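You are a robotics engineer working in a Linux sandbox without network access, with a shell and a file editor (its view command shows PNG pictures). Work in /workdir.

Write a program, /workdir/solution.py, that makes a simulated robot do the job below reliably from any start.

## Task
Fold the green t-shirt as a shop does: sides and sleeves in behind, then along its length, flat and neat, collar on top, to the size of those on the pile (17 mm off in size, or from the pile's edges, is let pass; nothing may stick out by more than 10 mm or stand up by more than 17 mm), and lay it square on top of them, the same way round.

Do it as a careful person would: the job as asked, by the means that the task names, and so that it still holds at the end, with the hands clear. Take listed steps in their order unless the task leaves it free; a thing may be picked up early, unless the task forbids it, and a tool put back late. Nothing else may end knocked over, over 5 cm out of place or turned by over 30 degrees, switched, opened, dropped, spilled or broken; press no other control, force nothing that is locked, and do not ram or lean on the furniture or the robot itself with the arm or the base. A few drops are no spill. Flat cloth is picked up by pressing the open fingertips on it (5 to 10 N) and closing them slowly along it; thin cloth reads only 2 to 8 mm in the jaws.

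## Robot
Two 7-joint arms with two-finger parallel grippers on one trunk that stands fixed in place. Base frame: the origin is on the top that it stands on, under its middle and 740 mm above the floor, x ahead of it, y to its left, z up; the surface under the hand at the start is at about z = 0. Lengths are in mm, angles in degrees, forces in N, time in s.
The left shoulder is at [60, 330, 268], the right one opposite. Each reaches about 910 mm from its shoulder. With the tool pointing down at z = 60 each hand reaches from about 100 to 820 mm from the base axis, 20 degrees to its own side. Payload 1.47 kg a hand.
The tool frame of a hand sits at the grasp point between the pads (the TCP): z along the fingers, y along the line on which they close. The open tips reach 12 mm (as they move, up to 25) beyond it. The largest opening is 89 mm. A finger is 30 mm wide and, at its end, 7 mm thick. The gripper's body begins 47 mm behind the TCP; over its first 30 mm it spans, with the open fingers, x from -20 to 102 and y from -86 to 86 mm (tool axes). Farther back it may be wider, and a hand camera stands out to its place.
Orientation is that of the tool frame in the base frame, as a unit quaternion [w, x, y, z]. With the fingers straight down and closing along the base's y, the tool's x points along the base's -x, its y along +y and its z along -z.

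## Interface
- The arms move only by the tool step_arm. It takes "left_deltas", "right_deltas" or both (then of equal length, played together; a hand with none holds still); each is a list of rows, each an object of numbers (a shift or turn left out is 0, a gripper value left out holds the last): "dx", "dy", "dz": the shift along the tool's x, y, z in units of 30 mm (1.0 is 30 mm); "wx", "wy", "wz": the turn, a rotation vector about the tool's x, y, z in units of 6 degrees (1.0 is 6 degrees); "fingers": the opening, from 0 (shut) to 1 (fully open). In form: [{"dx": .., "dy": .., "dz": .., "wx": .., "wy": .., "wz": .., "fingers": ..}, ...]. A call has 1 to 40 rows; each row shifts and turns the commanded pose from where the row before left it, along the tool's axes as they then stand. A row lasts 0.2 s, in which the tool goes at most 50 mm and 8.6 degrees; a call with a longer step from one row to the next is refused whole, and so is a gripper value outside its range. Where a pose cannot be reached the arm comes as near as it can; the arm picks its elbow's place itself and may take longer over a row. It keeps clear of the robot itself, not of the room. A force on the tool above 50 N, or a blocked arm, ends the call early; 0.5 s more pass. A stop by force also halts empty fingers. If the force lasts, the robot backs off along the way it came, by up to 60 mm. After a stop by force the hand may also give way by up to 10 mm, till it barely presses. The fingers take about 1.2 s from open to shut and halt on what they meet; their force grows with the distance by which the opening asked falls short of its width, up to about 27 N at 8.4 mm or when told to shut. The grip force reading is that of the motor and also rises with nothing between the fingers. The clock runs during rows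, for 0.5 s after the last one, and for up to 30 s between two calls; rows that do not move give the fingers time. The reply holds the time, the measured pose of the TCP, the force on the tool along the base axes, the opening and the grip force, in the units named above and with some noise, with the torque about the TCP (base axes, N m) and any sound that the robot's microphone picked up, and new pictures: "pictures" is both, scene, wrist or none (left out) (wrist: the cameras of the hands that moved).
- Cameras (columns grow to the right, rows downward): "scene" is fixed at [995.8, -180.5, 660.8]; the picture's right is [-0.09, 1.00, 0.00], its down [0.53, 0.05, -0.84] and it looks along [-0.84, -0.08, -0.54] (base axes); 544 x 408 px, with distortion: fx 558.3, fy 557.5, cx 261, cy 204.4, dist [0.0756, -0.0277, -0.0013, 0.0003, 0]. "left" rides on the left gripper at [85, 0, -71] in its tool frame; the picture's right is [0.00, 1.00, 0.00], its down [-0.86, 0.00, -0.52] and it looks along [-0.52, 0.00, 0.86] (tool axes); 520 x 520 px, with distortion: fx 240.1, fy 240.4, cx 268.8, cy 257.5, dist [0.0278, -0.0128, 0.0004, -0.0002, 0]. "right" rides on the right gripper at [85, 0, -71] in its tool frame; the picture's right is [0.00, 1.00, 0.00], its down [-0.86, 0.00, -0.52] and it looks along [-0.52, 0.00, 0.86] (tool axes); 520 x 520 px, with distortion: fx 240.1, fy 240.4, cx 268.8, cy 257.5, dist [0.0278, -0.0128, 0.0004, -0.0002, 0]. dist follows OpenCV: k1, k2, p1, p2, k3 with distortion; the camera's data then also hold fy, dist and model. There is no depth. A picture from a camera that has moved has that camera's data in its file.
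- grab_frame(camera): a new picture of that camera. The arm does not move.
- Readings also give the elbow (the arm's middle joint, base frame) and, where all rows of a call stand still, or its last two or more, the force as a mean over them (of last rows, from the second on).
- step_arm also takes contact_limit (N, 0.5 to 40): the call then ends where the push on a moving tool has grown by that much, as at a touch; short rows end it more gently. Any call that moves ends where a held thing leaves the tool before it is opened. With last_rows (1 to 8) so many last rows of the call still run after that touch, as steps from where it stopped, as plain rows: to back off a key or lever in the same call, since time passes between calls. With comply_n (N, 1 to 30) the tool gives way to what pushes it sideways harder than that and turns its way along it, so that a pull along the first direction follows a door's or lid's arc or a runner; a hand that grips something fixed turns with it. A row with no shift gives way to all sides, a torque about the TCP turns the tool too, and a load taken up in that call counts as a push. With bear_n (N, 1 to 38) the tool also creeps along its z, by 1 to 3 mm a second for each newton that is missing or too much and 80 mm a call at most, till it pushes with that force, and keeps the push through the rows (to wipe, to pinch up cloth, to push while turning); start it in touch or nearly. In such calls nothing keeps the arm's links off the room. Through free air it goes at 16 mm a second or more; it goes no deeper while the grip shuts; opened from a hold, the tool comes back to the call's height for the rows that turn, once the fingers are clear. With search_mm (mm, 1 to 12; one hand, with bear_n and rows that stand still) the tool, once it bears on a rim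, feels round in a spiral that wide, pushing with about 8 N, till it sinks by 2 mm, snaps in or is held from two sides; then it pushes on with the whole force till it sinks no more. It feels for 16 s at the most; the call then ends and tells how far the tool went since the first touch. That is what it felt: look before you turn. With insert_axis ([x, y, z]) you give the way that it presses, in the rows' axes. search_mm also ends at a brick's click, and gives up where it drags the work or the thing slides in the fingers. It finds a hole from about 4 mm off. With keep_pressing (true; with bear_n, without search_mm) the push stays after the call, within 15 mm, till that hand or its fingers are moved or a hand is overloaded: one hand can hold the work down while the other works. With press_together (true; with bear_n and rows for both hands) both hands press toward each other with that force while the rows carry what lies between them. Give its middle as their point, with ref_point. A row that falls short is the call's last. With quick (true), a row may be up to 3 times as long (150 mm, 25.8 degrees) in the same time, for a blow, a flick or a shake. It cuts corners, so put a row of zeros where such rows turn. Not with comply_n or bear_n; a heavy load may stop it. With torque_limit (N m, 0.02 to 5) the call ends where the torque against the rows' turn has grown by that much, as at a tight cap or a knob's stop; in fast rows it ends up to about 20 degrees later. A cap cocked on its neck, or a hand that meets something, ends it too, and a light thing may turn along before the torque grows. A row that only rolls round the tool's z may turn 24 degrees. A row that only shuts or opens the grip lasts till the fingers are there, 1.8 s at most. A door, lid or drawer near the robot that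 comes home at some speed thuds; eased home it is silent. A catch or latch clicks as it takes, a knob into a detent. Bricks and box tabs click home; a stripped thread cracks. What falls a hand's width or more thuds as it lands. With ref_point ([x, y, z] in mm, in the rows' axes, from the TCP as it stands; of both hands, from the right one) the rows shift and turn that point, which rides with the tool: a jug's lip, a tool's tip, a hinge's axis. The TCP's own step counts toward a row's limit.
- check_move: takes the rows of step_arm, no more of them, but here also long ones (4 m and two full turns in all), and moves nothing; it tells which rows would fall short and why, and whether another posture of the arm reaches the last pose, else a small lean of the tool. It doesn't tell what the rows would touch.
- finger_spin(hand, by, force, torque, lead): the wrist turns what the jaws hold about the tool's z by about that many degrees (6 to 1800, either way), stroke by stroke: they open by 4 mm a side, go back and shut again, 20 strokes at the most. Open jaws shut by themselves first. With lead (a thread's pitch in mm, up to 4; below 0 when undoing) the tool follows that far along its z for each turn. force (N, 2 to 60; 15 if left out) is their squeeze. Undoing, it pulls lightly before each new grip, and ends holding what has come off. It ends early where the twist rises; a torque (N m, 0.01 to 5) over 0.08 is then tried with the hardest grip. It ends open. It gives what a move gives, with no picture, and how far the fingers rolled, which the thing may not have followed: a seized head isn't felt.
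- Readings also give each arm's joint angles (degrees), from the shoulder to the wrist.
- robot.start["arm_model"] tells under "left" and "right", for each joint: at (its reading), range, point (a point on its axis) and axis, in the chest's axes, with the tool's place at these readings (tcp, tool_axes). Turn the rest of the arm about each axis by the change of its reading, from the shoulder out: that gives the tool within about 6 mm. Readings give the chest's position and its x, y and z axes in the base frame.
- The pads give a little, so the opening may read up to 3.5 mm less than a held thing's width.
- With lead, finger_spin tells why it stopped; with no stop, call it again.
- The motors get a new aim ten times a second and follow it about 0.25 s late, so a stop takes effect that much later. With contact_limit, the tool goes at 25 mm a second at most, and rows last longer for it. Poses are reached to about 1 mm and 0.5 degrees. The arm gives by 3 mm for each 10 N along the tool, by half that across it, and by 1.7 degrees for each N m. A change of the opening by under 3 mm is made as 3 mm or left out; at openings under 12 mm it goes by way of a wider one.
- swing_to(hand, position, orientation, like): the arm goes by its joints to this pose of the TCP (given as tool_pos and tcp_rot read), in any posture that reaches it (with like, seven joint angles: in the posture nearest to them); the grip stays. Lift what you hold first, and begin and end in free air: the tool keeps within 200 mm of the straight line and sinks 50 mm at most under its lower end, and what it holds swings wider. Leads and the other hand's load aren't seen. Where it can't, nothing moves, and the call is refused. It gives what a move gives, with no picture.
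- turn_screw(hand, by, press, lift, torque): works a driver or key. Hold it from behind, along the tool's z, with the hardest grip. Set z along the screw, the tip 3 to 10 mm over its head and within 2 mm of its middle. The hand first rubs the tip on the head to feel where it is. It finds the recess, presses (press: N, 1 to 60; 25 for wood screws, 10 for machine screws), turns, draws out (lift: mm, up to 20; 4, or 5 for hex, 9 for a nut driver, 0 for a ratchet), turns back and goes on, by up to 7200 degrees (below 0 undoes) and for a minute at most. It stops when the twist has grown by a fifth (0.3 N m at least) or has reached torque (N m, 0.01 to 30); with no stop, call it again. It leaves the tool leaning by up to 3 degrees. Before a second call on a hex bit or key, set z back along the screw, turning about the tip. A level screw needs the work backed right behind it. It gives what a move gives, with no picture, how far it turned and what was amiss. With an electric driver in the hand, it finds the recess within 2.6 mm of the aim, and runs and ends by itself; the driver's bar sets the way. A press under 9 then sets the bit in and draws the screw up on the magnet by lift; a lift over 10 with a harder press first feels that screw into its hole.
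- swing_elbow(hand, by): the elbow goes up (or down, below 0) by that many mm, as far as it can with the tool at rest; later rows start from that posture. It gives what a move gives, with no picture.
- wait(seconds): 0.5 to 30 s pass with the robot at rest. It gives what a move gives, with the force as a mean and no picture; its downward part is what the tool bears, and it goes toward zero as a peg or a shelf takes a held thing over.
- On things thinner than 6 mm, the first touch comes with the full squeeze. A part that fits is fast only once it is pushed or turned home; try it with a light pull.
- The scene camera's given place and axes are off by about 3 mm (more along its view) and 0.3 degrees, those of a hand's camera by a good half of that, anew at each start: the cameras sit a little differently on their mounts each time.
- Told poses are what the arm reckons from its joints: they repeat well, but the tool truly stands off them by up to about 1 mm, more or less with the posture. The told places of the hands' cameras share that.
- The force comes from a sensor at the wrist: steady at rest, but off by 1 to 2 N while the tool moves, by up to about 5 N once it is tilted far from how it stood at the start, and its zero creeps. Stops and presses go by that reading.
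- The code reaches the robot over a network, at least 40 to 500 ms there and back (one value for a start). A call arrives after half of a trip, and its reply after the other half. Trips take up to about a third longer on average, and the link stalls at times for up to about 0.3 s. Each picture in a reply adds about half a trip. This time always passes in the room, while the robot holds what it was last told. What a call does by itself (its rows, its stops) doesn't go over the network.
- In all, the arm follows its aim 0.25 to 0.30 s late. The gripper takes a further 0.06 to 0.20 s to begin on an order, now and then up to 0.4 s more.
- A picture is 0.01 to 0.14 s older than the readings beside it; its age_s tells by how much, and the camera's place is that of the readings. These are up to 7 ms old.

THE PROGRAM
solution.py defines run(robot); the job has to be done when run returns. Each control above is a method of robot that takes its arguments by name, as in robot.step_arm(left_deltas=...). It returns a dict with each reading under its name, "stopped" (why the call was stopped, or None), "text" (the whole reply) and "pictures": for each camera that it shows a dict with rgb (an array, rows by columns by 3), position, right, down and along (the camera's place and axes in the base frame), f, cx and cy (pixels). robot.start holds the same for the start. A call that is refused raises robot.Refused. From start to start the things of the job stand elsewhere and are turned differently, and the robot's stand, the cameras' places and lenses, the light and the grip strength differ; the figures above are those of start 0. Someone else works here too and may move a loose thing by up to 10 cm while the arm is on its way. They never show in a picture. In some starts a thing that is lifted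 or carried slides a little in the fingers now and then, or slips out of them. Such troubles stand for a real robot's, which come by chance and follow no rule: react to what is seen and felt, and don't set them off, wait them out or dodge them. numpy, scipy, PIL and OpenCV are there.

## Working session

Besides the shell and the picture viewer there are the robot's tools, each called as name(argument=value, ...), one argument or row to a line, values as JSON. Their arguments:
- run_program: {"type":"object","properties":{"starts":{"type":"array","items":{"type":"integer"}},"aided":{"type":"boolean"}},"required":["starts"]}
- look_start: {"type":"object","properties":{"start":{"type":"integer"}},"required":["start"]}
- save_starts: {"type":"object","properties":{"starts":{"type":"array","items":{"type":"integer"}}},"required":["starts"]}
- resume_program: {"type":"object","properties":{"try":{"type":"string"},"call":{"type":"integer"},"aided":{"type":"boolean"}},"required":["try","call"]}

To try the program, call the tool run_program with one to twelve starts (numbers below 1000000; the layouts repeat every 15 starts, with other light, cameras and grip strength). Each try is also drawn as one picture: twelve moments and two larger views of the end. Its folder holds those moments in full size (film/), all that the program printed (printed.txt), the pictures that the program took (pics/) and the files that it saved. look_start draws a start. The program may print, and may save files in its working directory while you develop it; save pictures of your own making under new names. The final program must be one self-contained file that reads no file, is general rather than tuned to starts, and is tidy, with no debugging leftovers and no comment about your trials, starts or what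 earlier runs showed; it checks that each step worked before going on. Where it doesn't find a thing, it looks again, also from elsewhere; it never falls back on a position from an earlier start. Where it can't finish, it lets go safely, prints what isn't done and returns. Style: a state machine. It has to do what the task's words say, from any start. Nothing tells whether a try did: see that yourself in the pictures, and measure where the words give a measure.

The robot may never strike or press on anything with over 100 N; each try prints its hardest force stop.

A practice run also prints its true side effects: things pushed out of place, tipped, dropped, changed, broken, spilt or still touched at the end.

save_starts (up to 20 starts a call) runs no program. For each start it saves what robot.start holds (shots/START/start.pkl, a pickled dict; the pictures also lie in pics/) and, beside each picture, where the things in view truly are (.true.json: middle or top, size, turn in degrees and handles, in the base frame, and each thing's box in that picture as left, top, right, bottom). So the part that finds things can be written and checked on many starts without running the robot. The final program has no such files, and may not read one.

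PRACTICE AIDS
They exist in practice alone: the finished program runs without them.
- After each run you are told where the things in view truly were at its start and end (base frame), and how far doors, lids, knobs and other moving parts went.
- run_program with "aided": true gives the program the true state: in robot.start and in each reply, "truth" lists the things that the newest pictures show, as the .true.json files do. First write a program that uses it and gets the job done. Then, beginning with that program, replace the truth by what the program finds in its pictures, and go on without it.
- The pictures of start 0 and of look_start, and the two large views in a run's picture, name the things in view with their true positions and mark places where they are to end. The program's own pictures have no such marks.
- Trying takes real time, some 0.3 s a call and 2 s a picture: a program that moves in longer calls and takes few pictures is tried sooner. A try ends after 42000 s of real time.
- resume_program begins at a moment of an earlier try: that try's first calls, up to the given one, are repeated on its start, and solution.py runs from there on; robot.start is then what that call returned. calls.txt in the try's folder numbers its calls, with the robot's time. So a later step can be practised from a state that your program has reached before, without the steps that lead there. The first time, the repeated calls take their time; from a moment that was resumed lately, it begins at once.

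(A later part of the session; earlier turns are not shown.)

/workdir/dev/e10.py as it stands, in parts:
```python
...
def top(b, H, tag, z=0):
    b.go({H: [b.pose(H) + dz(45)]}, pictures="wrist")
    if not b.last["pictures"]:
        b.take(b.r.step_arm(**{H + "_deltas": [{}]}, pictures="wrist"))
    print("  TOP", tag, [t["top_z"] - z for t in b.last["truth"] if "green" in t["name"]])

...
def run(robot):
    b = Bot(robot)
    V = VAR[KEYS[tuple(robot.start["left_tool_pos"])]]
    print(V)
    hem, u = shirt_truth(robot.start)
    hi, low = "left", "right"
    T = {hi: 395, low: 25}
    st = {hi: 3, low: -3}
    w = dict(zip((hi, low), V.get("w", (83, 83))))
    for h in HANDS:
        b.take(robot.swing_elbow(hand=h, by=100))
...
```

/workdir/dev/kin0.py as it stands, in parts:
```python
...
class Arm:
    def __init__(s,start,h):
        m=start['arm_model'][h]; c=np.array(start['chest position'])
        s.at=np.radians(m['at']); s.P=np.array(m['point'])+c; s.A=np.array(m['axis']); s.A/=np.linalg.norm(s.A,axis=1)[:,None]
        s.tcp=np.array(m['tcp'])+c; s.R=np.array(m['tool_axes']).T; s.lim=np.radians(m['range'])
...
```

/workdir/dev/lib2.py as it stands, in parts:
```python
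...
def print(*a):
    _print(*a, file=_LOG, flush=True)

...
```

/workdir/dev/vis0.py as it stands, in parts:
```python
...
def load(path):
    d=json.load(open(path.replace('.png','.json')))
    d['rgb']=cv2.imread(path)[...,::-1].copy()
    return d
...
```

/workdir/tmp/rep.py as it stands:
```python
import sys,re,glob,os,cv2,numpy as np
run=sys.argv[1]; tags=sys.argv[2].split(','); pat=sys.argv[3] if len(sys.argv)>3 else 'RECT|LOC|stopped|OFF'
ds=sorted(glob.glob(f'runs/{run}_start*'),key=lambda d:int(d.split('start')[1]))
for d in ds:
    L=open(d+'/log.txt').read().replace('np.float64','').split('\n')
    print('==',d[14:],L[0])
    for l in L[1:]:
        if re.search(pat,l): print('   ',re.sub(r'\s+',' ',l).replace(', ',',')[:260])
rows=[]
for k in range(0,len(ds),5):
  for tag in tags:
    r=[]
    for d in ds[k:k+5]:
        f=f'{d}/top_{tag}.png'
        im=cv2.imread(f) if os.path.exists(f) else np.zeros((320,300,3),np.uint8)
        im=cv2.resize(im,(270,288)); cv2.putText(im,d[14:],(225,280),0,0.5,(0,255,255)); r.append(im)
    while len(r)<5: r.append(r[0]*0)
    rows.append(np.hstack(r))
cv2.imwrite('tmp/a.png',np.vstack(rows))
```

run_program(
  starts=[13,28,43,58,73,88,103,118,133,148],
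  aided=true,
)

```text
start 13: the program ran to its end; ended at 202 s after 93 calls; force stops 0; side effects: none; picture: runs/021_start13/film.png
truly, at the start (base frame, mm): green t-shirt middle [233.0, 21.0, 2.0], its own corners (two of the hem, then the upper outer ends) [[34.0, -184.0, 2.0], [364.0, -232.0, 2.0], [499.0, 98.0, 3.0], [0.0, 171.0, 3.0]], the middle of its top edge [263.0, 222.0, 2.0], 100% lying open; folded blue t-shirt middle [246.0, 481.0, 31.0], turned -92.0 degrees; folded yellow t-shirt middle [256.0, 470.0, 10.0], turned -95.0 degrees
truly, at the end (base frame, mm): green t-shirt middle [229.0, 484.0, 53.0], its own corners (two of the hem, then the upper outer ends) [[312.0, 523.0, 51.0], [315.0, 469.0, 52.0], [290.0, 516.0, 56.0], [264.0, 443.0, 59.0]], the middle of its top edge [347.0, 475.0, 43.0], 29% lying open; folded blue t-shirt middle [246.0, 481.0, 31.0], turned -93.0 degrees; folded yellow t-shirt middle [256.0, 470.0, 10.0], turned -95.0 degrees

start 28: the program ran to its end; ended at 146 s after 53 calls; force stops 0; side effects: none; picture: runs/021_start28/film.png
truly, at the start (base frame, mm): green t-shirt middle [233.0, 21.0, 2.0], its own corners (two of the hem, then the upper outer ends) [[34.0, -184.0, 2.0], [364.0, -232.0, 2.0], [499.0, 98.0, 3.0], [0.0, 171.0, 3.0]], the middle of its top edge [263.0, 222.0, 2.0], 100% lying open; folded blue t-shirt middle [246.0, 481.0, 31.0], turned -92.0 degrees; folded yellow t-shirt middle [256.0, 470.0, 10.0], turned -95.0 degrees
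truly, at the end (base frame, mm): green t-shirt middle [231.0, 476.0, 53.0], its own corners (two of the hem, then the upper outer ends) [[330.0, 508.0, 48.0], [323.0, 456.0, 52.0], [280.0, 520.0, 52.0], [275.0, 420.0, 55.0]], the middle of its top edge [343.0, 462.0, 44.0], 28% lying open; folded blue t-shirt middle [246.0, 481.0, 31.0], turned -93.0 degrees; folded yellow t-shirt middle [256.0, 470.0, 10.0], turned -95.0 degrees

start 43: the program ran to its end; ended at 205 s after 94 calls; force stops 0; side effects: none; picture: runs/021_start43/film.png
truly, at the start (base frame, mm): green t-shirt middle [233.0, 21.0, 2.0], its own corners (two of the hem, then the upper outer ends) [[34.0, -184.0, 2.0], [364.0, -232.0, 2.0], [499.0, 98.0, 3.0], [0.0, 171.0, 3.0]], the middle of its top edge [263.0, 222.0, 2.0], 100% lying open; folded blue t-shirt middle [246.0, 481.0, 31.0], turned -92.0 degrees; folded yellow t-shirt middle [256.0, 470.0, 10.0], turned -95.0 degrees
truly, at the end (base frame, mm): green t-shirt middle [237.0, 484.0, 53.0], its own corners (two of the hem, then the upper outer ends) [[329.0, 523.0, 50.0], [339.0, 446.0, 47.0], [290.0, 477.0, 52.0], [265.0, 457.0, 54.0]], the middle of its top edge [347.0, 471.0, 43.0], 28% lying open; folded blue t-shirt middle [246.0, 481.0, 31.0], turned -93.0 degrees; folded yellow t-shirt middle [256.0, 470.0, 10.0], turned -95.0 degrees

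start 58: the program ran to its end; ended at 145 s after 52 calls; force stops 0; side effects: none; picture: runs/021_start58/film.png
truly, at the start (base frame, mm): green t-shirt middle [233.0, 21.0, 2.0], its own corners (two of the hem, then the upper outer ends) [[34.0, -184.0, 2.0], [364.0, -232.0, 2.0], [499.0, 98.0, 3.0], [0.0, 171.0, 3.0]], the middle of its top edge [263.0, 222.0, 2.0], 100% lying open; folded blue t-shirt middle [246.0, 481.0, 31.0], turned -92.0 degrees; folded yellow t-shirt middle [256.0, 470.0, 10.0], turned -95.0 degrees
truly, at the end (base frame, mm): green t-shirt middle [230.0, 480.0, 52.0], its own corners (two of the hem, then the upper outer ends) [[328.0, 492.0, 51.0], [323.0, 464.0, 52.0], [277.0, 525.0, 52.0], [277.0, 427.0, 56.0]], the middle of its top edge [340.0, 465.0, 44.0], 28% lying open; folded blue t-shirt middle [246.0, 481.0, 31.0], turned -93.0 degrees; folded yellow t-shirt middle [256.0, 470.0, 10.0], turned -95.0 degrees

start 73: the program ran to its end; ended at 248 s after 94 calls; force stops 0; side effects: none; picture: runs/021_start73/film.png
truly, at the start (base frame, mm): green t-shirt middle [233.0, 21.0, 2.0], its own corners (two of the hem, then the upper outer ends) [[34.0, -184.0, 2.0], [364.0, -232.0, 2.0], [499.0, 98.0, 3.0], [0.0, 171.0, 3.0]], the middle of its top edge [263.0, 222.0, 2.0], 100% lying open; folded blue t-shirt middle [246.0, 481.0, 31.0], turned -92.0 degrees; folded yellow t-shirt middle [256.0, 470.0, 10.0], turned -95.0 degrees
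truly, at the end (base frame, mm): green t-shirt middle [231.0, 478.0, 52.0], its own corners (two of the hem, then the upper outer ends) [[328.0, 526.0, 49.0], [330.0, 437.0, 47.0], [268.0, 522.0, 51.0], [264.0, 425.0, 57.0]], the middle of its top edge [346.0, 463.0, 43.0], 29% lying open; folded blue t-shirt middle [246.0, 481.0, 31.0], turned -93.0 degrees; folded yellow t-shirt middle [256.0, 470.0, 10.0], turned -95.0 degrees

start 88: the program ran to its end; ended at 134 s after 52 calls; force stops 0; side effects: none; picture: runs/021_start88/film.png
truly, at the start (base frame, mm): green t-shirt middle [233.0, 21.0, 2.0], its own corners (two of the hem, then the upper outer ends) [[34.0, -184.0, 2.0], [364.0, -232.0, 2.0], [499.0, 98.0, 3.0], [0.0, 171.0, 3.0]], the middle of its top edge [263.0, 222.0, 2.0], 100% lying open; folded blue t-shirt middle [246.0, 481.0, 31.0], turned -92.0 degrees; folded yellow t-shirt middle [256.0, 470.0, 10.0], turned -95.0 degrees
truly, at the end (base frame, mm): green t-shirt middle [232.0, 480.0, 54.0], its own corners (two of the hem, then the upper outer ends) [[325.0, 524.0, 52.0], [321.0, 458.0, 51.0], [288.0, 489.0, 54.0], [270.0, 428.0, 56.0]], the middle of its top edge [347.0, 469.0, 43.0], 28% lying open; folded blue t-shirt middle [246.0, 481.0, 31.0], turned -93.0 degrees; folded yellow t-shirt middle [256.0, 470.0, 10.0], turned -95.0 degrees

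start 103: the program ran to its end; ended at 208 s after 94 calls; force stops 0; side effects: none; picture: runs/021_start103/film.png
truly, at the start (base frame, mm): green t-shirt middle [233.0, 21.0, 2.0], its own corners (two of the hem, then the upper outer ends) [[34.0, -184.0, 2.0], [364.0, -232.0, 2.0], [499.0, 98.0, 3.0], [0.0, 171.0, 3.0]], the middle of its top edge [263.0, 222.0, 2.0], 100% lying open; folded blue t-shirt middle [246.0, 481.0, 31.0], turned -92.0 degrees; folded yellow t-shirt middle [256.0, 470.0, 10.0], turned -95.0 degrees
truly, at the end (base frame, mm): green t-shirt middle [243.0, 476.0, 50.0], its own corners (two of the hem, then the upper outer ends) [[335.0, 504.0, 29.0], [325.0, 452.0, 36.0], [294.0, 479.0, 46.0], [298.0, 430.0, 58.0]], the middle of its top edge [341.0, 453.0, 25.0], 27% lying open; folded blue t-shirt middle [190.0, 486.0, 31.0], turned -95.0 degrees; folded yellow t-shirt middle [238.0, 472.0, 10.0], turned -93.0 degrees

start 118: the program ran to its end; ended at 150 s after 53 calls; force stops 0; side effects: none; picture: runs/021_start118/film.png
truly, at the start (base frame, mm): green t-shirt middle [233.0, 21.0, 2.0], its own corners (two of the hem, then the upper outer ends) [[34.0, -184.0, 2.0], [364.0, -232.0, 2.0], [499.0, 98.0, 3.0], [0.0, 171.0, 3.0]], the middle of its top edge [263.0, 222.0, 2.0], 100% lying open; folded blue t-shirt middle [246.0, 481.0, 31.0], turned -92.0 degrees; folded yellow t-shirt middle [256.0, 470.0, 10.0], turned -95.0 degrees
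truly, at the end (base frame, mm): green t-shirt middle [289.0, 463.0, 34.0], its own corners (two of the hem, then the upper outer ends) [[104.0, 493.0, 2.0], [135.0, 371.0, 2.0], [392.0, 516.0, 1.0], [400.0, 415.0, 5.0]], the middle of its top edge [464.0, 475.0, 2.0], 44% lying open; folded blue t-shirt middle [224.0, 488.0, 31.0], turned -97.0 degrees; folded yellow t-shirt middle [250.0, 470.0, 10.0], turned -96.0 degrees

start 133: the program ran to its end; ended at 200 s after 93 calls; force stops 0; side effects: none; picture: runs/021_start133/film.png
truly, at the start (base frame, mm): green t-shirt middle [233.0, 21.0, 2.0], its own corners (two of the hem, then the upper outer ends) [[34.0, -184.0, 2.0], [364.0, -232.0, 2.0], [499.0, 98.0, 3.0], [0.0, 171.0, 3.0]], the middle of its top edge [263.0, 222.0, 2.0], 100% lying open; folded blue t-shirt middle [246.0, 481.0, 31.0], turned -92.0 degrees; folded yellow t-shirt middle [256.0, 470.0, 10.0], turned -95.0 degrees
truly, at the end (base frame, mm): green t-shirt middle [230.0, 487.0, 52.0], its own corners (two of the hem, then the upper outer ends) [[319.0, 530.0, 51.0], [324.0, 469.0, 51.0], [275.0, 541.0, 52.0], [268.0, 446.0, 55.0]], the middle of its top edge [345.0, 486.0, 43.0], 28% lying open; folded blue t-shirt middle [246.0, 481.0, 31.0], turned -93.0 degrees; folded yellow t-shirt middle [256.0, 470.0, 10.0], turned -95.0 degrees

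start 148: the program ran to its end; ended at 149 s after 53 calls; force stops 0; side effects: none; picture: runs/021_start148/film.png
truly, at the start (base frame, mm): green t-shirt middle [233.0, 21.0, 2.0], its own corners (two of the hem, then the upper outer ends) [[34.0, -184.0, 2.0], [364.0, -232.0, 2.0], [499.0, 98.0, 3.0], [0.0, 171.0, 3.0]], the middle of its top edge [263.0, 222.0, 2.0], 100% lying open; folded blue t-shirt middle [246.0, 481.0, 31.0], turned -92.0 degrees; folded yellow t-shirt middle [256.0, 470.0, 10.0], turned -95.0 degrees
truly, at the end (base frame, mm): green t-shirt middle [248.0, 480.0, 52.0], its own corners (two of the hem, then the upper outer ends) [[355.0, 531.0, 54.0], [339.0, 448.0, 51.0], [301.0, 506.0, 47.0], [290.0, 444.0, 56.0]], the middle of its top edge [358.0, 464.0, 42.0], 29% lying open; folded blue t-shirt middle [246.0, 481.0, 31.0], turned -93.0 degrees; folded yellow t-shirt middle [256.0, 470.0, 10.0], turned -95.0 degrees
```

```bash
cd /workdir && python3 tmp/rep.py 021 folded,end 'RECT|TOP|stopped|OFF' | grep -v "held thing" | cut -c1-150
```

```text
== 13 {'apex': 104, 'op': 64, 'h': 120}
     RECT folded 228 194 at 0 -1 -1.8 fill 0.918
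     OFF left [-1.5 2.6 -9.4 0.1 -0.1 0.6] []
     OFF left [-1.1 2.3 -9.5 0.1 -0.1 0.3] []
     OFF left [ -1.3 3.3 -10.5 -0. -0.6 0.4] []
     TOP fold edge [38.0]
     OFF left [-1.5 2.8 -9.3 -0. -0.2 0.1] []
     TOP sides [35.0]
     OFF left [ 3.3 -1.4 -11.8 -0.2 0.1 0.3] []
     RECT staged 231 182 at -5 -5 6.8 fill 0.85
     RECT end 232 193 at -23 0 -0.6 fill 0.886
     RECT end 231 192 at -2 0 0.0 fill 0.894
     TOP pile [29.0]
== 28 {'apex': 124, 'op': 64, 'h': 140, 'rel': 1}
     RECT folded 225 190 at -8 5 0.0 fill 0.916
     RECT staged 225 187 at 2 0 -2.2 fill 0.917
     RECT end 225 191 at -22 -8 -2.0 fill 0.722
     RECT end 225 191 at -2 -7 -2.0 fill 0.722
     TOP pile [33.0]
== 43 {'apex': 144, 'op': 64, 'h': 120, 'rel': 1}
     RECT folded 228 195 at -8 6 0.0 fill 0.894
     TOP fold edge [37.0]
     OFF left [-2.5 1.4 -8.6 0. -0.1 0.2] []
     TOP sides [35.0]
     RECT staged 227 174 at -5 -7 1.4 fill 0.9
     RECT end 226 192 at -17 2 -1.2 fill 0.886
     RECT end 226 193 at 3 3 -1.1 fill 0.886
     TOP pile [31.0]
== 58 {'apex': 104, 'op': 44, 'h': 140}
     OFF left [-1.9 -1.6 -2.1 -6.7 0.5 -0.7] ['left hand out of reach,approached as far as the arm can: row 34 (row 34: the arm is stretched; short by
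     RECT folded 222 189 at 10 6 0.0 fill 0.93
     RECT staged 226 185 at 3 -6 0.0 fill 0.933
     RECT end 224 195 at -24 -6 -1.2 fill 0.731
     RECT end 224 195 at -4 -5 -1.2 fill 0.731
     TOP pile [31.0]
== 73 {'apex': 124, 'op': 44, 'h': 120, 'rel': 1}
     RECT folded 226 207 at 3 11 -0.8 fill 0.874
     OFF left [-0.9 3.3 -9.5 0. -0.2 0.6] []
     TOP fold edge [38.0]
     OFF left [-1.8 1.4 -9. -0. 0. 0. ] []
     TOP sides [34.0]
     RECT staged 233 203 at -4 -10 2.5 fill 0.884
     RECT end 233 208 at -21 -4 -1.0 fill 0.877
     RECT end 233 209 at -1 -3 -1.0 fill 0.873
     TOP pile [31.0]
== 88 {'apex': 144, 'op': 44, 'h': 160}
     RECT folded 233 195 at 2 4 0.0 fill 0.905
     RECT staged 232 190 at 2 2 1.1 fill 0.887
     RECT end 233 188 at -21 -5 -0.6 fill 0.923
     RECT end 233 188 at -1 -4 -0.6 fill 0.923
     TOP pile [34.0]
== 103 {'apex': 164, 'op': 44, 'h': 110, 'rel': 1}
     RECT folded 229 200 at 6 6 -1.1 fill 0.903
     TOP fold edge [36.0]
     OFF left [-2.6 2.1 -8.7 -0.5 -0.1 0.1] []
     TOP sides [32.0]
     RECT staged 230 197 at -2 -6 0.0 fill 0.9
     RECT end 211 190 at -21 -8 -5.6 fill 0.751
     RECT end 212 190 at -1 -7 -5.8 fill 0.747
     TOP pile [29.0]
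== 118 {'apex': 84, 'op': 44, 'h': 130, 'rel': 1}
     OFF left [-14.8 -15.6 -12. -47.9 2.7 -4.3] ['left hand out of reach,approached as far as the arm can: row 29 (row 29: the arm is stretched; short
     RECT folded 228 189 at 12 8 0.0 fill 0.918
     RECT staged 368 204 at -25 -62 42.7 fill 0.634
     RECT end 364 177 at 6 -17 4.1 fill 0.813
     RECT end 364 178 at 26 -16 4.0 fill 0.811
     TOP pile [31.0]
== 133 {'apex': 124, 'op': 44, 'inward': 1, 'lean': 20, 'h': 130, 'cop': 34}
     RECT folded 226 193 at 6 3 0.0 fill 0.913
     OFF left [-0.9 2.6 -8.7 0. -0.3 0.3] []
     TOP fold edge [38.0]
     TOP sides [34.0]
     RECT staged 229 187 at -4 -10 0.0 fill 0.94
     RECT end 231 194 at -26 2 3.4 fill 0.896
     RECT end 231 194 at -6 3 3.4 fill 0.897
     TOP pile [29.0]
== 148 {'apex': 124, 'op': 54, 'w': (87, 87), 'h': 130, 'cop': 34, 'rel': 1}
     RECT folded 223 206 at -2 4 -4.1 fill 0.894
     RECT staged 224 201 at -3 -7 1.2 fill 0.896
     RECT end 222 207 at -12 -9 -3.0 fill 0.708
     RECT end 222 207 at 8 -8 -3.0 fill 0.709
     TOP pile [36.0]
```

View /workdir/tmp/a.png

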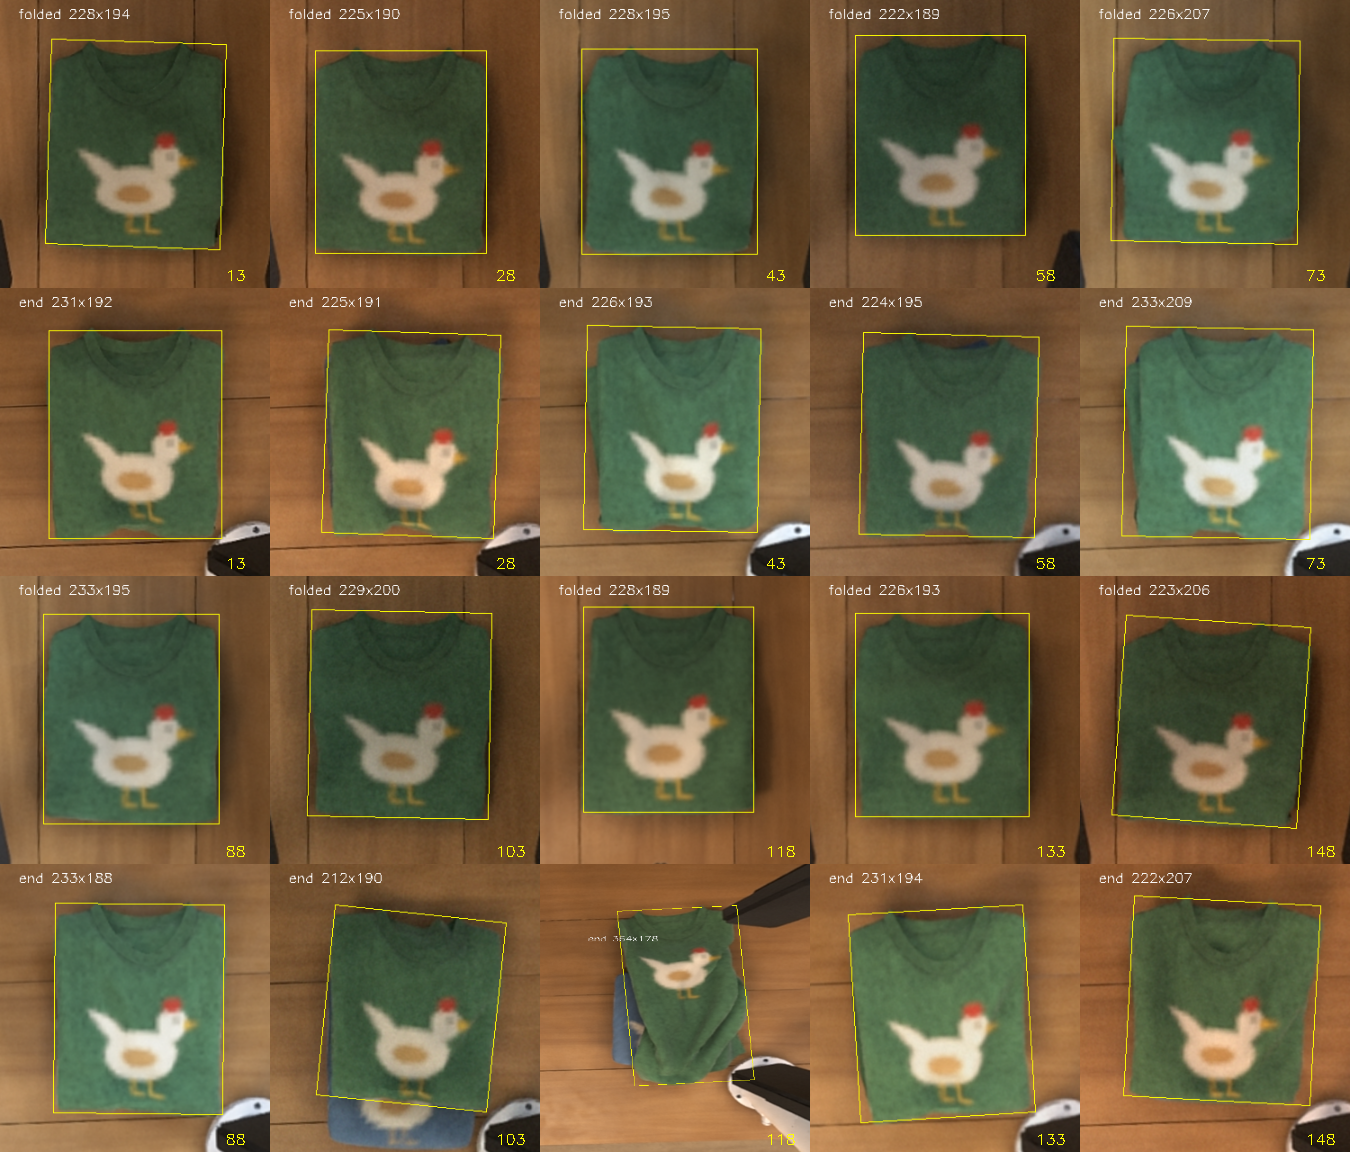

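```bash
cd /workdir && cut -c1-230 runs/021_start118/log.txt | sed -n 1,30p; ls runs/021_start118/film; sed -n 22,34p runs/021_start118/calls.txt | cut -c1-260
```

```text
{'apex': 84, 'op': 44, 'h': 130, 'rel': 1}
  PINCH [2.2, 2.5] [(2.7, 4.3, 4.5), (2.5, 4.7, 7.1)]
  PINCH [2.6, 2.5] [(2.6, 3.7, 23.1), (2.8, 5.6, 4.5)]
  LOC 47s fold2 own [[4, 34, 5], [5, -10, 1], [343, 73, 1], [347, -38, 6]] neck [431, 10, 2] cor [[424, -77, 10], [424, 98, 16], [3, 95, 13], [4, -80, 7]] top 22.0 []
  PINCH [6.9, 5.4] [(8.1, 7.8, 8.6), (6.7, 7.1, 15.2)]
   OFF left [-14.8 -15.6 -12.  -47.9   2.7  -4.3] ['left hand out of reach, approached as far as the arm can: row 29 (row 29: the arm is stretched; short by 4.0 mm and 8.0 degrees)']
  RECT folded 228 189 at 12 8 0.0 fill 0.918
  LOC 86s folded own [[-81, 21, 1], [-89, -23, 1], [23, 57, 1], [25, -53, 5]] neck [105, -2, 2] cor [[100, -90, 10], [100, 82, 17], [-107, 89, 30], [-107, -94, 19]] top 36.0 []
   stopped: stopped in row 2 (left hand): the held thing left the tool; the commanded pose is now the measured one
  RECT staged 368 204 at -25 -62 42.7 fill 0.634
  LOC 105s staged own [[-182, -11, 2], [-180, -76, 2], [118, 50, 1], [42, -29, 5]] neck [135, -45, 2] cor [[172, 41, 8], [-209, 50, 9], [-157, -130, 2], [182, -15, 4]] top 70.0 []
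  PINCH [3.8] [(4.4, 4.0, 23.1)]
  RECT end 364 177 at 6 -17 4.1 fill 0.813
  RECT end 364 178 at 26 -16 4.0 fill 0.811
  LOC 129s end own [[-143, 8, -40], [-107, -113, -40], [144, 40, -41], [156, -60, -37]] neck [218, 1, -40] cor [[202, 86, -28], [-168, 52, -36], [-105, -122, -33], [218, -94, -26]] top 31.0 [('b', [223.0, 488.0], -97.0), ('y', [25
  TOP pile [31.0]
00_0s.png
01_20s.png
02_26s.png
03_43s.png
04_65s.png
05_71s.png
06_86s.png
07_99s.png
08_111s.png
09_129s.png
10_136s.png
11_150s.png
22 75.4 s step_arm
23 78.2 s step_arm
24 79.2 s swing_elbow
25 85.8 s step_arm
26 88.6 s step_arm
27 90.7 s step_arm
28 99.3 s step_arm
29 100.5 s step_arm
30 101.4 s step_arm
31 104.8 s step_arm
32 107.2 s step_arm
33 108.5 s step_arm
34 110.7 s step_arm
```

View /workdir/runs/021_start118/film.png

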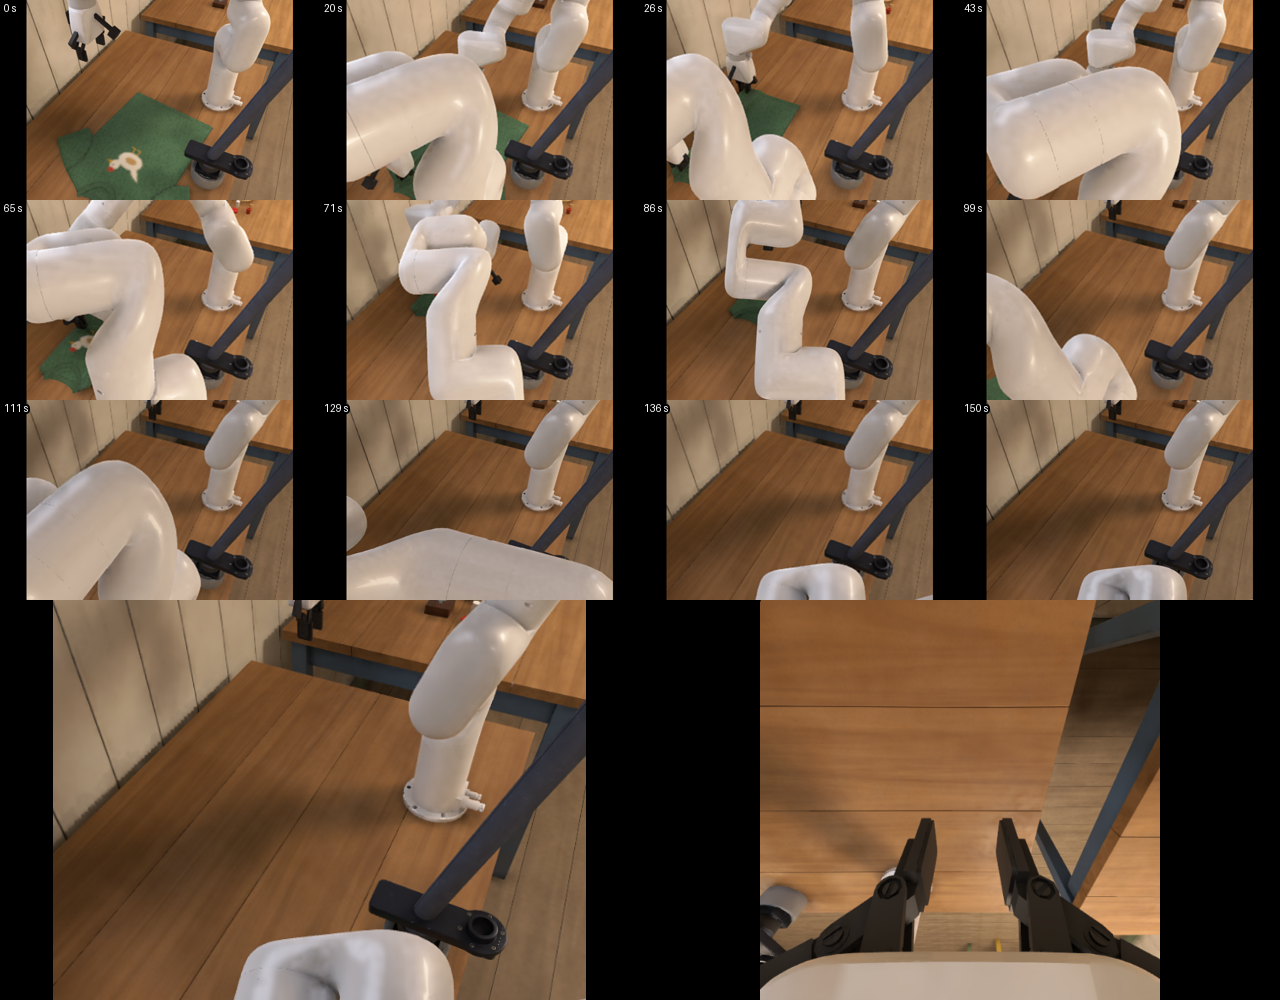

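```bash
cd /workdir && python3 tmp/rep.py 021 staged 'LOC.*(folded|staged|end)' | sed 's/cor \[\[.*\]\] top/top/; s/\[(.*//' | cut -c1-170
```

```text
== 13 {'apex': 104, 'op': 64, 'h': 120}
     LOC 81s folded own [[-46,38,2],[-51,-28,1],[27,54,1],[18,-40,17]] neck [101,6,2] top 38.0 []
     LOC 163s staged own [[-57,35,2],[-57,-22,1],[33,33,1],[17,-23,11]] neck [102,-13,10] top 44.0 []
     LOC 182s end own [[64,44,9],[69,-9,10],[42,36,14],[19,-37,16]] neck [101,-2,1] top 32.0 
== 28 {'apex': 124, 'op': 64, 'h': 140, 'rel': 1}
     LOC 85s folded own [[-26,36,1],[-26,-19,1],[30,56,11],[31,-51,14]] neck [101,0,2] top 41.0 []
     LOC 103s staged own [[-30,33,1],[-29,-20,1],[28,56,9],[33,-50,13]] neck [102,-1,2] top 41.0 []
     LOC 125s end own [[83,29,6],[77,-22,10],[32,40,10],[31,-59,13]] neck [97,-16,2] top 36.0 
== 43 {'apex': 144, 'op': 64, 'h': 120, 'rel': 1}
     LOC 82s folded own [[72,45,3],[36,-24,1],[45,-3,18],[20,-27,19]] neck [102,-4,2] top 37.0 []
     LOC 164s staged own [[81,34,6],[37,-8,1],[41,0,24],[19,-14,17]] neck [81,-14,2] top 45.0 []
     LOC 185s end own [[81,44,8],[94,-31,5],[44,-2,10],[19,-23,12]] neck [101,-6,1] top 31.0 
== 58 {'apex': 104, 'op': 44, 'h': 140}
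     LOC 84s folded own [[-54,13,2],[-61,-18,1],[17,55,1],[22,-53,11]] neck [99,0,2] top 38.0 []
     LOC 103s staged own [[-55,12,2],[-65,-17,1],[24,56,1],[24,-53,7]] neck [104,-1,2] top 37.0 []
     LOC 123s end own [[80,13,9],[77,-14,10],[29,45,10],[32,-52,13]] neck [94,-13,2] top 31.0 
== 73 {'apex': 124, 'op': 44, 'h': 120, 'rel': 1}
     LOC 92s folded own [[-18,44,1],[-28,-20,1],[21,45,20],[21,-53,23]] neck [98,-7,2] top 40.0 []
     LOC 193s staged own [[-16,46,1],[-33,-17,1],[23,44,15],[20,-50,17]] neck [102,-11,2] top 33.0 []
     LOC 222s end own [[80,47,7],[85,-41,6],[21,41,9],[20,-55,15]] neck [100,-13,1] top 31.0 
== 88 {'apex': 144, 'op': 44, 'h': 160}
     LOC 79s folded own [[-4,44,2],[-12,-20,1],[37,21,1],[25,-49,22]] neck [104,0,2] top 40.0 []
     LOC 97s staged own [[-9,41,1],[-18,-19,1],[36,10,2],[22,-49,21]] neck [102,-4,2] top 41.0 []
     LOC 116s end own [[77,45,9],[75,-20,9],[41,9,11],[25,-52,14]] neck [101,-8,1] top 37.0 []
== 103 {'apex': 164, 'op': 44, 'h': 110, 'rel': 1}
     LOC 81s folded own [[8,36,1],[6,-18,1],[34,14,2],[48,-37,10]] neck [104,-3,2] top 36.0 []
     LOC 162s staged own [[12,34,1],[4,-16,1],[36,9,2],[49,-36,12]] neck [101,-4,2] top 31.0 []
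     LOC 188s end own [[90,26,-7],[79,-26,-6],[48,0,4],[52,-49,16]] neck [92,-24,-18] top 34.0 
== 118 {'apex': 84, 'op': 44, 'h': 130, 'rel': 1}
     LOC 86s folded own [[-81,21,1],[-89,-23,1],[23,57,1],[25,-53,5]] neck [105,-2,2] top 36.0 []
     LOC 105s staged own [[-182,-11,2],[-180,-76,2],[118,50,1],[42,-29,5]] neck [135,-45,2] top 70.0 []
     LOC 129s end own [[-143,8,-40],[-107,-113,-40],[144,40,-41],[156,-60,-37]] neck [218,1,-40] top 31.0 
== 133 {'apex': 124, 'op': 44, 'inward': 1, 'lean': 20, 'h': 130, 'cop': 34}
     LOC 74s folded own [[-2,33,1],[-10,-14,1],[30,53,17],[20,-40,23]] neck [99,0,2] top 38.0 []
     LOC 156s staged own [[0,31,1],[-12,-10,1],[36,52,14],[24,-38,18]] neck [107,-1,2] top 32.0 []
     LOC 180s end own [[71,51,9],[78,-9,10],[26,60,10],[23,-34,13]] neck [98,8,1] top 29.0 
== 148 {'apex': 124, 'op': 54, 'w': (87, 87), 'h': 130, 'cop': 34, 'rel': 1}
     LOC 83s folded own [[-4,38,1],[-2,-26,1],[35,29,8],[33,-31,21]] neck [101,1,2] top 38.0 []
     LOC 101s staged own [[-2,44,1],[-3,-20,1],[38,34,6],[33,-27,20]] neck [104,3,2] top 39.0 []
     LOC 127s end own [[107,53,12],[95,-29,9],[54,26,5],[45,-35,14]] neck [113,-13,0] top 37.0 
```

View /workdir/tmp/a.png

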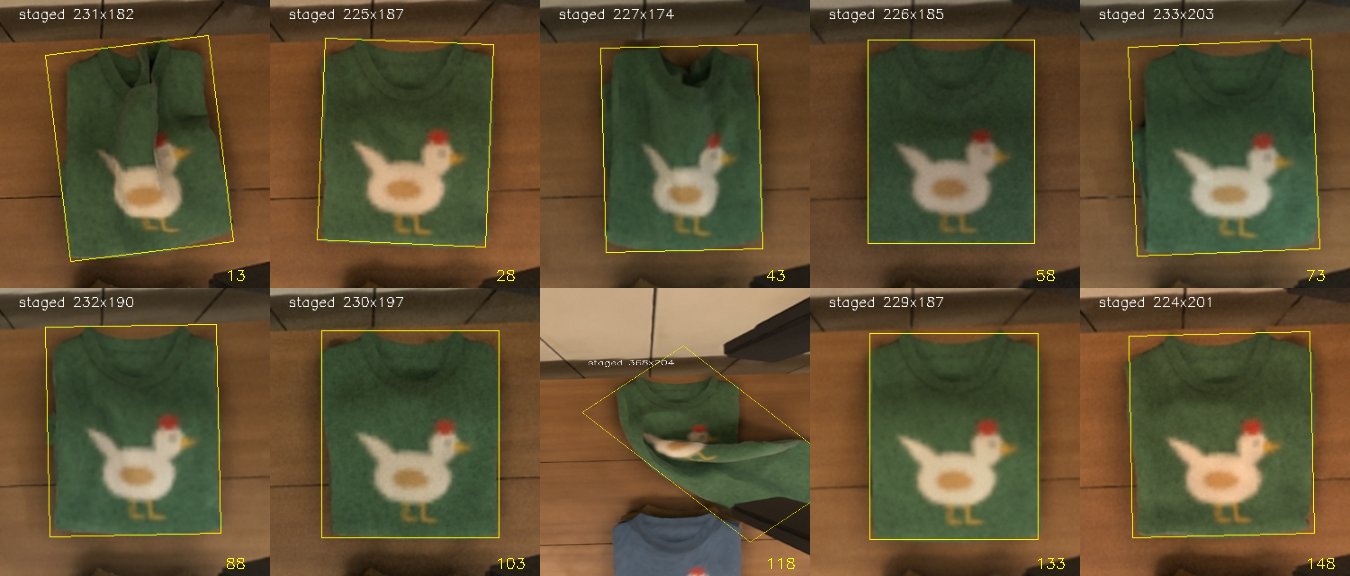

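```bash
cd /workdir && grep -h "fold2" runs/021_*/log.txt | sed 's/.*own/own/' | tr -d ' ' | cut -c1-190; cat dev/kin0.py; python3 - <<'E'
import pickle,numpy as np,cv2,json
s=pickle.load(open('shots/0/start.pkl','rb'))
print([k for k in s]); print({k:(v if k!='rgb' else v.shape) for k,v in s['pictures']['left'].items()})
print([ (j['range']) for j in s['arm_model']['left']['joints']] if 'joints' in s['arm_model']['left'] else s['arm_model']['left'].keys())
ims=[]
for i in range(15):
    s=pickle.load(open(f'shots/{i}/start.pkl','rb'))
    im=cv2.resize(s['pictures']['scene']['rgb'][...,::-1],(300,225)); cv2.putText(im,str(i),(5,20),0,0.7,(0,255,255),2); ims.append(im)
    print(i,s['left_tool_pos'],s['right_tool_pos'],np.round(s['pictures']['scene']['position']))
cv2.imwrite('tmp/a.png',np.vstack([np.hstack(ims[k:k+5]) for k in (0,5,10)]))
E
```

```text
own[[4,31,2],[2,-10,1],[342,72,1],[349,-41,5]]neck[429,10,2]cor[[422,-76,11],[421,97,17],[2,94,11],[1,-79,2]]top21.0[]
own[[4,34,5],[5,-10,1],[343,73,1],[347,-38,6]]neck[431,10,2]cor[[424,-77,10],[424,98,16],[3,95,13],[4,-80,7]]top22.0[]
own[[0,57,2],[6,-21,1],[340,76,1],[342,-34,11]]neck[430,12,2]cor[[427,-75,9],[421,99,16],[3,102,2],[8,-90,3]]top22.0[]
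own[[4,32,2],[5,-12,1],[344,72,1],[337,-27,5]]neck[431,9,2]cor[[424,-79,10],[423,95,16],[2,92,13],[4,-81,4]]top21.0[]
own[[-1,40,2],[4,-21,1],[340,65,2],[346,-31,10]]neck[429,14,2]cor[[425,-73,13],[418,101,17],[-2,96,9],[3,-89,2]]top23.0[]
own[[1,38,2],[2,-11,1],[341,75,1],[346,-40,6]]neck[428,10,2]cor[[422,-77,11],[420,98,14],[0,95,5],[2,-81,2]]top22.0[]
own[[5,34,2],[4,-7,1],[345,75,1],[337,-14,4]]neck[429,11,2]cor[[422,-76,10],[423,98,15],[3,95,15],[2,-77,2]]top23.0[]
own[[4,24,2],[3,-13,1],[340,72,1],[348,-44,6]]neck[429,10,2]cor[[423,-77,10],[422,98,12],[0,91,9],[2,-82,2]]top20.0[]
own[[3,31,2],[3,-12,1],[339,68,1],[341,-33,7]]neck[428,11,2]cor[[421,-76,10],[421,97,17],[0,92,12],[2,-79,6]]top22.0[]
own[[1,48,2],[5,-18,1],[340,75,1],[344,-42,6]]neck[430,11,2]cor[[425,-76,10],[421,99,12],[0,98,11],[6,-87,2]]top21.0[]
import numpy as np
from scipy.spatial.transform import Rotation as Rot
def rot(a, t):
    K=np.array([[0,-a[2],a[1]],[a[2],0,-a[0]],[-a[1],a[0],0]]); return np.eye(3)+np.sin(t)*K+(1-np.cos(t))*K@K
class Arm:
    def __init__(s,start,h):
        m=start['arm_model'][h]; c=np.array(start['chest position'])
        s.at=np.radians(m['at']); s.P=np.array(m['point'])+c; s.A=np.array(m['axis']); s.A/=np.linalg.norm(s.A,axis=1)[:,None]
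        s.tcp=np.array(m['tcp'])+c; s.R=np.array(m['tool_axes']).T; s.lim=np.radians(m['range'])
    def fk(s,q):
        R=np.eye(3); t=np.zeros(3); P=[];A=[]
        for i in range(7):
            P.append(R@s.P[i]+t); A.append(R@s.A[i])
            r=rot(s.A[i],q[i]-s.at[i]); t=t+R@(s.P[i]-r@s.P[i]); R=R@r
        return R@s.tcp+t,R@s.R,np.array(P),np.array(A)
    def ik(s,q,p,R,W=np.ones(7),it=8):
        for _ in range(it):
            p0,R0,P,A=s.fk(q)
            e=np.concatenate([(p-p0)/300,Rot.from_matrix(R@R0.T).as_rotvec()])
            if np.linalg.norm(e)<1e-4: break
            J=np.vstack([np.cross(A,p0-P).T/300,A.T])
            q=q+W*(J.T@np.linalg.solve(J*W@J.T+1e-5*np.eye(6),e))
        return q
['stopped', 'text', 'clock', 'left_tool_pos', 'left_tcp_rot', 'left_ft_force', 'left_torque', 'left_finger_gap', 'left_finger_force', 'left_joint angles', 'left_elbow', 'right_tool_pos', 'right_tcp_rot', 'right_ft_force', 'right_torque', 'right_finger_gap', 'right_finger_force', 'right_joint angles', 'right_elbow', 'chest position', 'chest axes', 'pictures', 'arm_model']
{'position': array([415.4, -14.9, 386.9]), 'right': array([-1.6e-03,  1.0e+00, -2.0e-04]), 'down': array([0.8564, 0.0016, 0.5164]), 'along': array([ 5.164e-01,  6.000e-04, -8.564e-01]), 'f': 240.1, 'cx': 268.8, 'cy': 257.5, 'fy': 240.4, 'dist': array([ 0.0278, -0.0128,  0.0004, -0.0002,  0.    ]), 'model': 'radial', 'age_s': 0.027, 'rgb': (520, 520, 3)}
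dict_keys(['at', 'range', 'point', 'axis', 'slides', 'tcp', 'tool_axes'])
0 [499.7, -15.7, 315.4] [413.6, -488.9, 266.8] [ 996. -180.  661.]
1 [397.3, 439.4, 286.6] [511.3, 0.3, 286.2] [155. 821. 718.]
2 [439.1, 478.1, 331.3] [389.8, -38.8, 307.4] [ 374. -476.  580.]
3 [462.1, -23.5, 243.7] [296.5, -452.5, 281.9] [ 807. -477.  647.]
4 [462.8, -15.0, 329.9] [383.4, -533.5, 342.0] [ 771. -782.  573.]
5 [411.3, 267.8, 269.7] [381.1, -89.9, 313.7] [ 226. -505.  607.]
6 [422.3, 481.8, 318.7] [387.6, 55.6, 332.1] [ 488. -296.  654.]
7 [446.6, 471.0, 236.2] [463.0, 15.4, 274.7] [153. 921. 609.]
8 [455.2, -81.1, 299.5] [280.2, -429.5, 302.0] [ 568. -667.  707.]
9 [363.5, 527.5, 327.2] [461.7, 33.2, 236.1] [566. 792. 700.]
10 [389.2, 508.7, 298.8] [461.7, 28.2, 337.2] [ 515. -389.  568.]
11 [344.0, 368.7, 342.7] [461.8, -34.0, 259.9] [  76. -267.  806.]
12 [383.9, -77.3, 301.9] [408.6, -456.5, 336.1] [1082.  234.  890.]
13 [380.2, 264.3, 315.6] [451.1, -101.7, 238.1] [ 106. -554.  541.]
14 [401.5, 464.9, 267.1] [462.2, 11.7, 232.9] [  90. -208.  784.]
```

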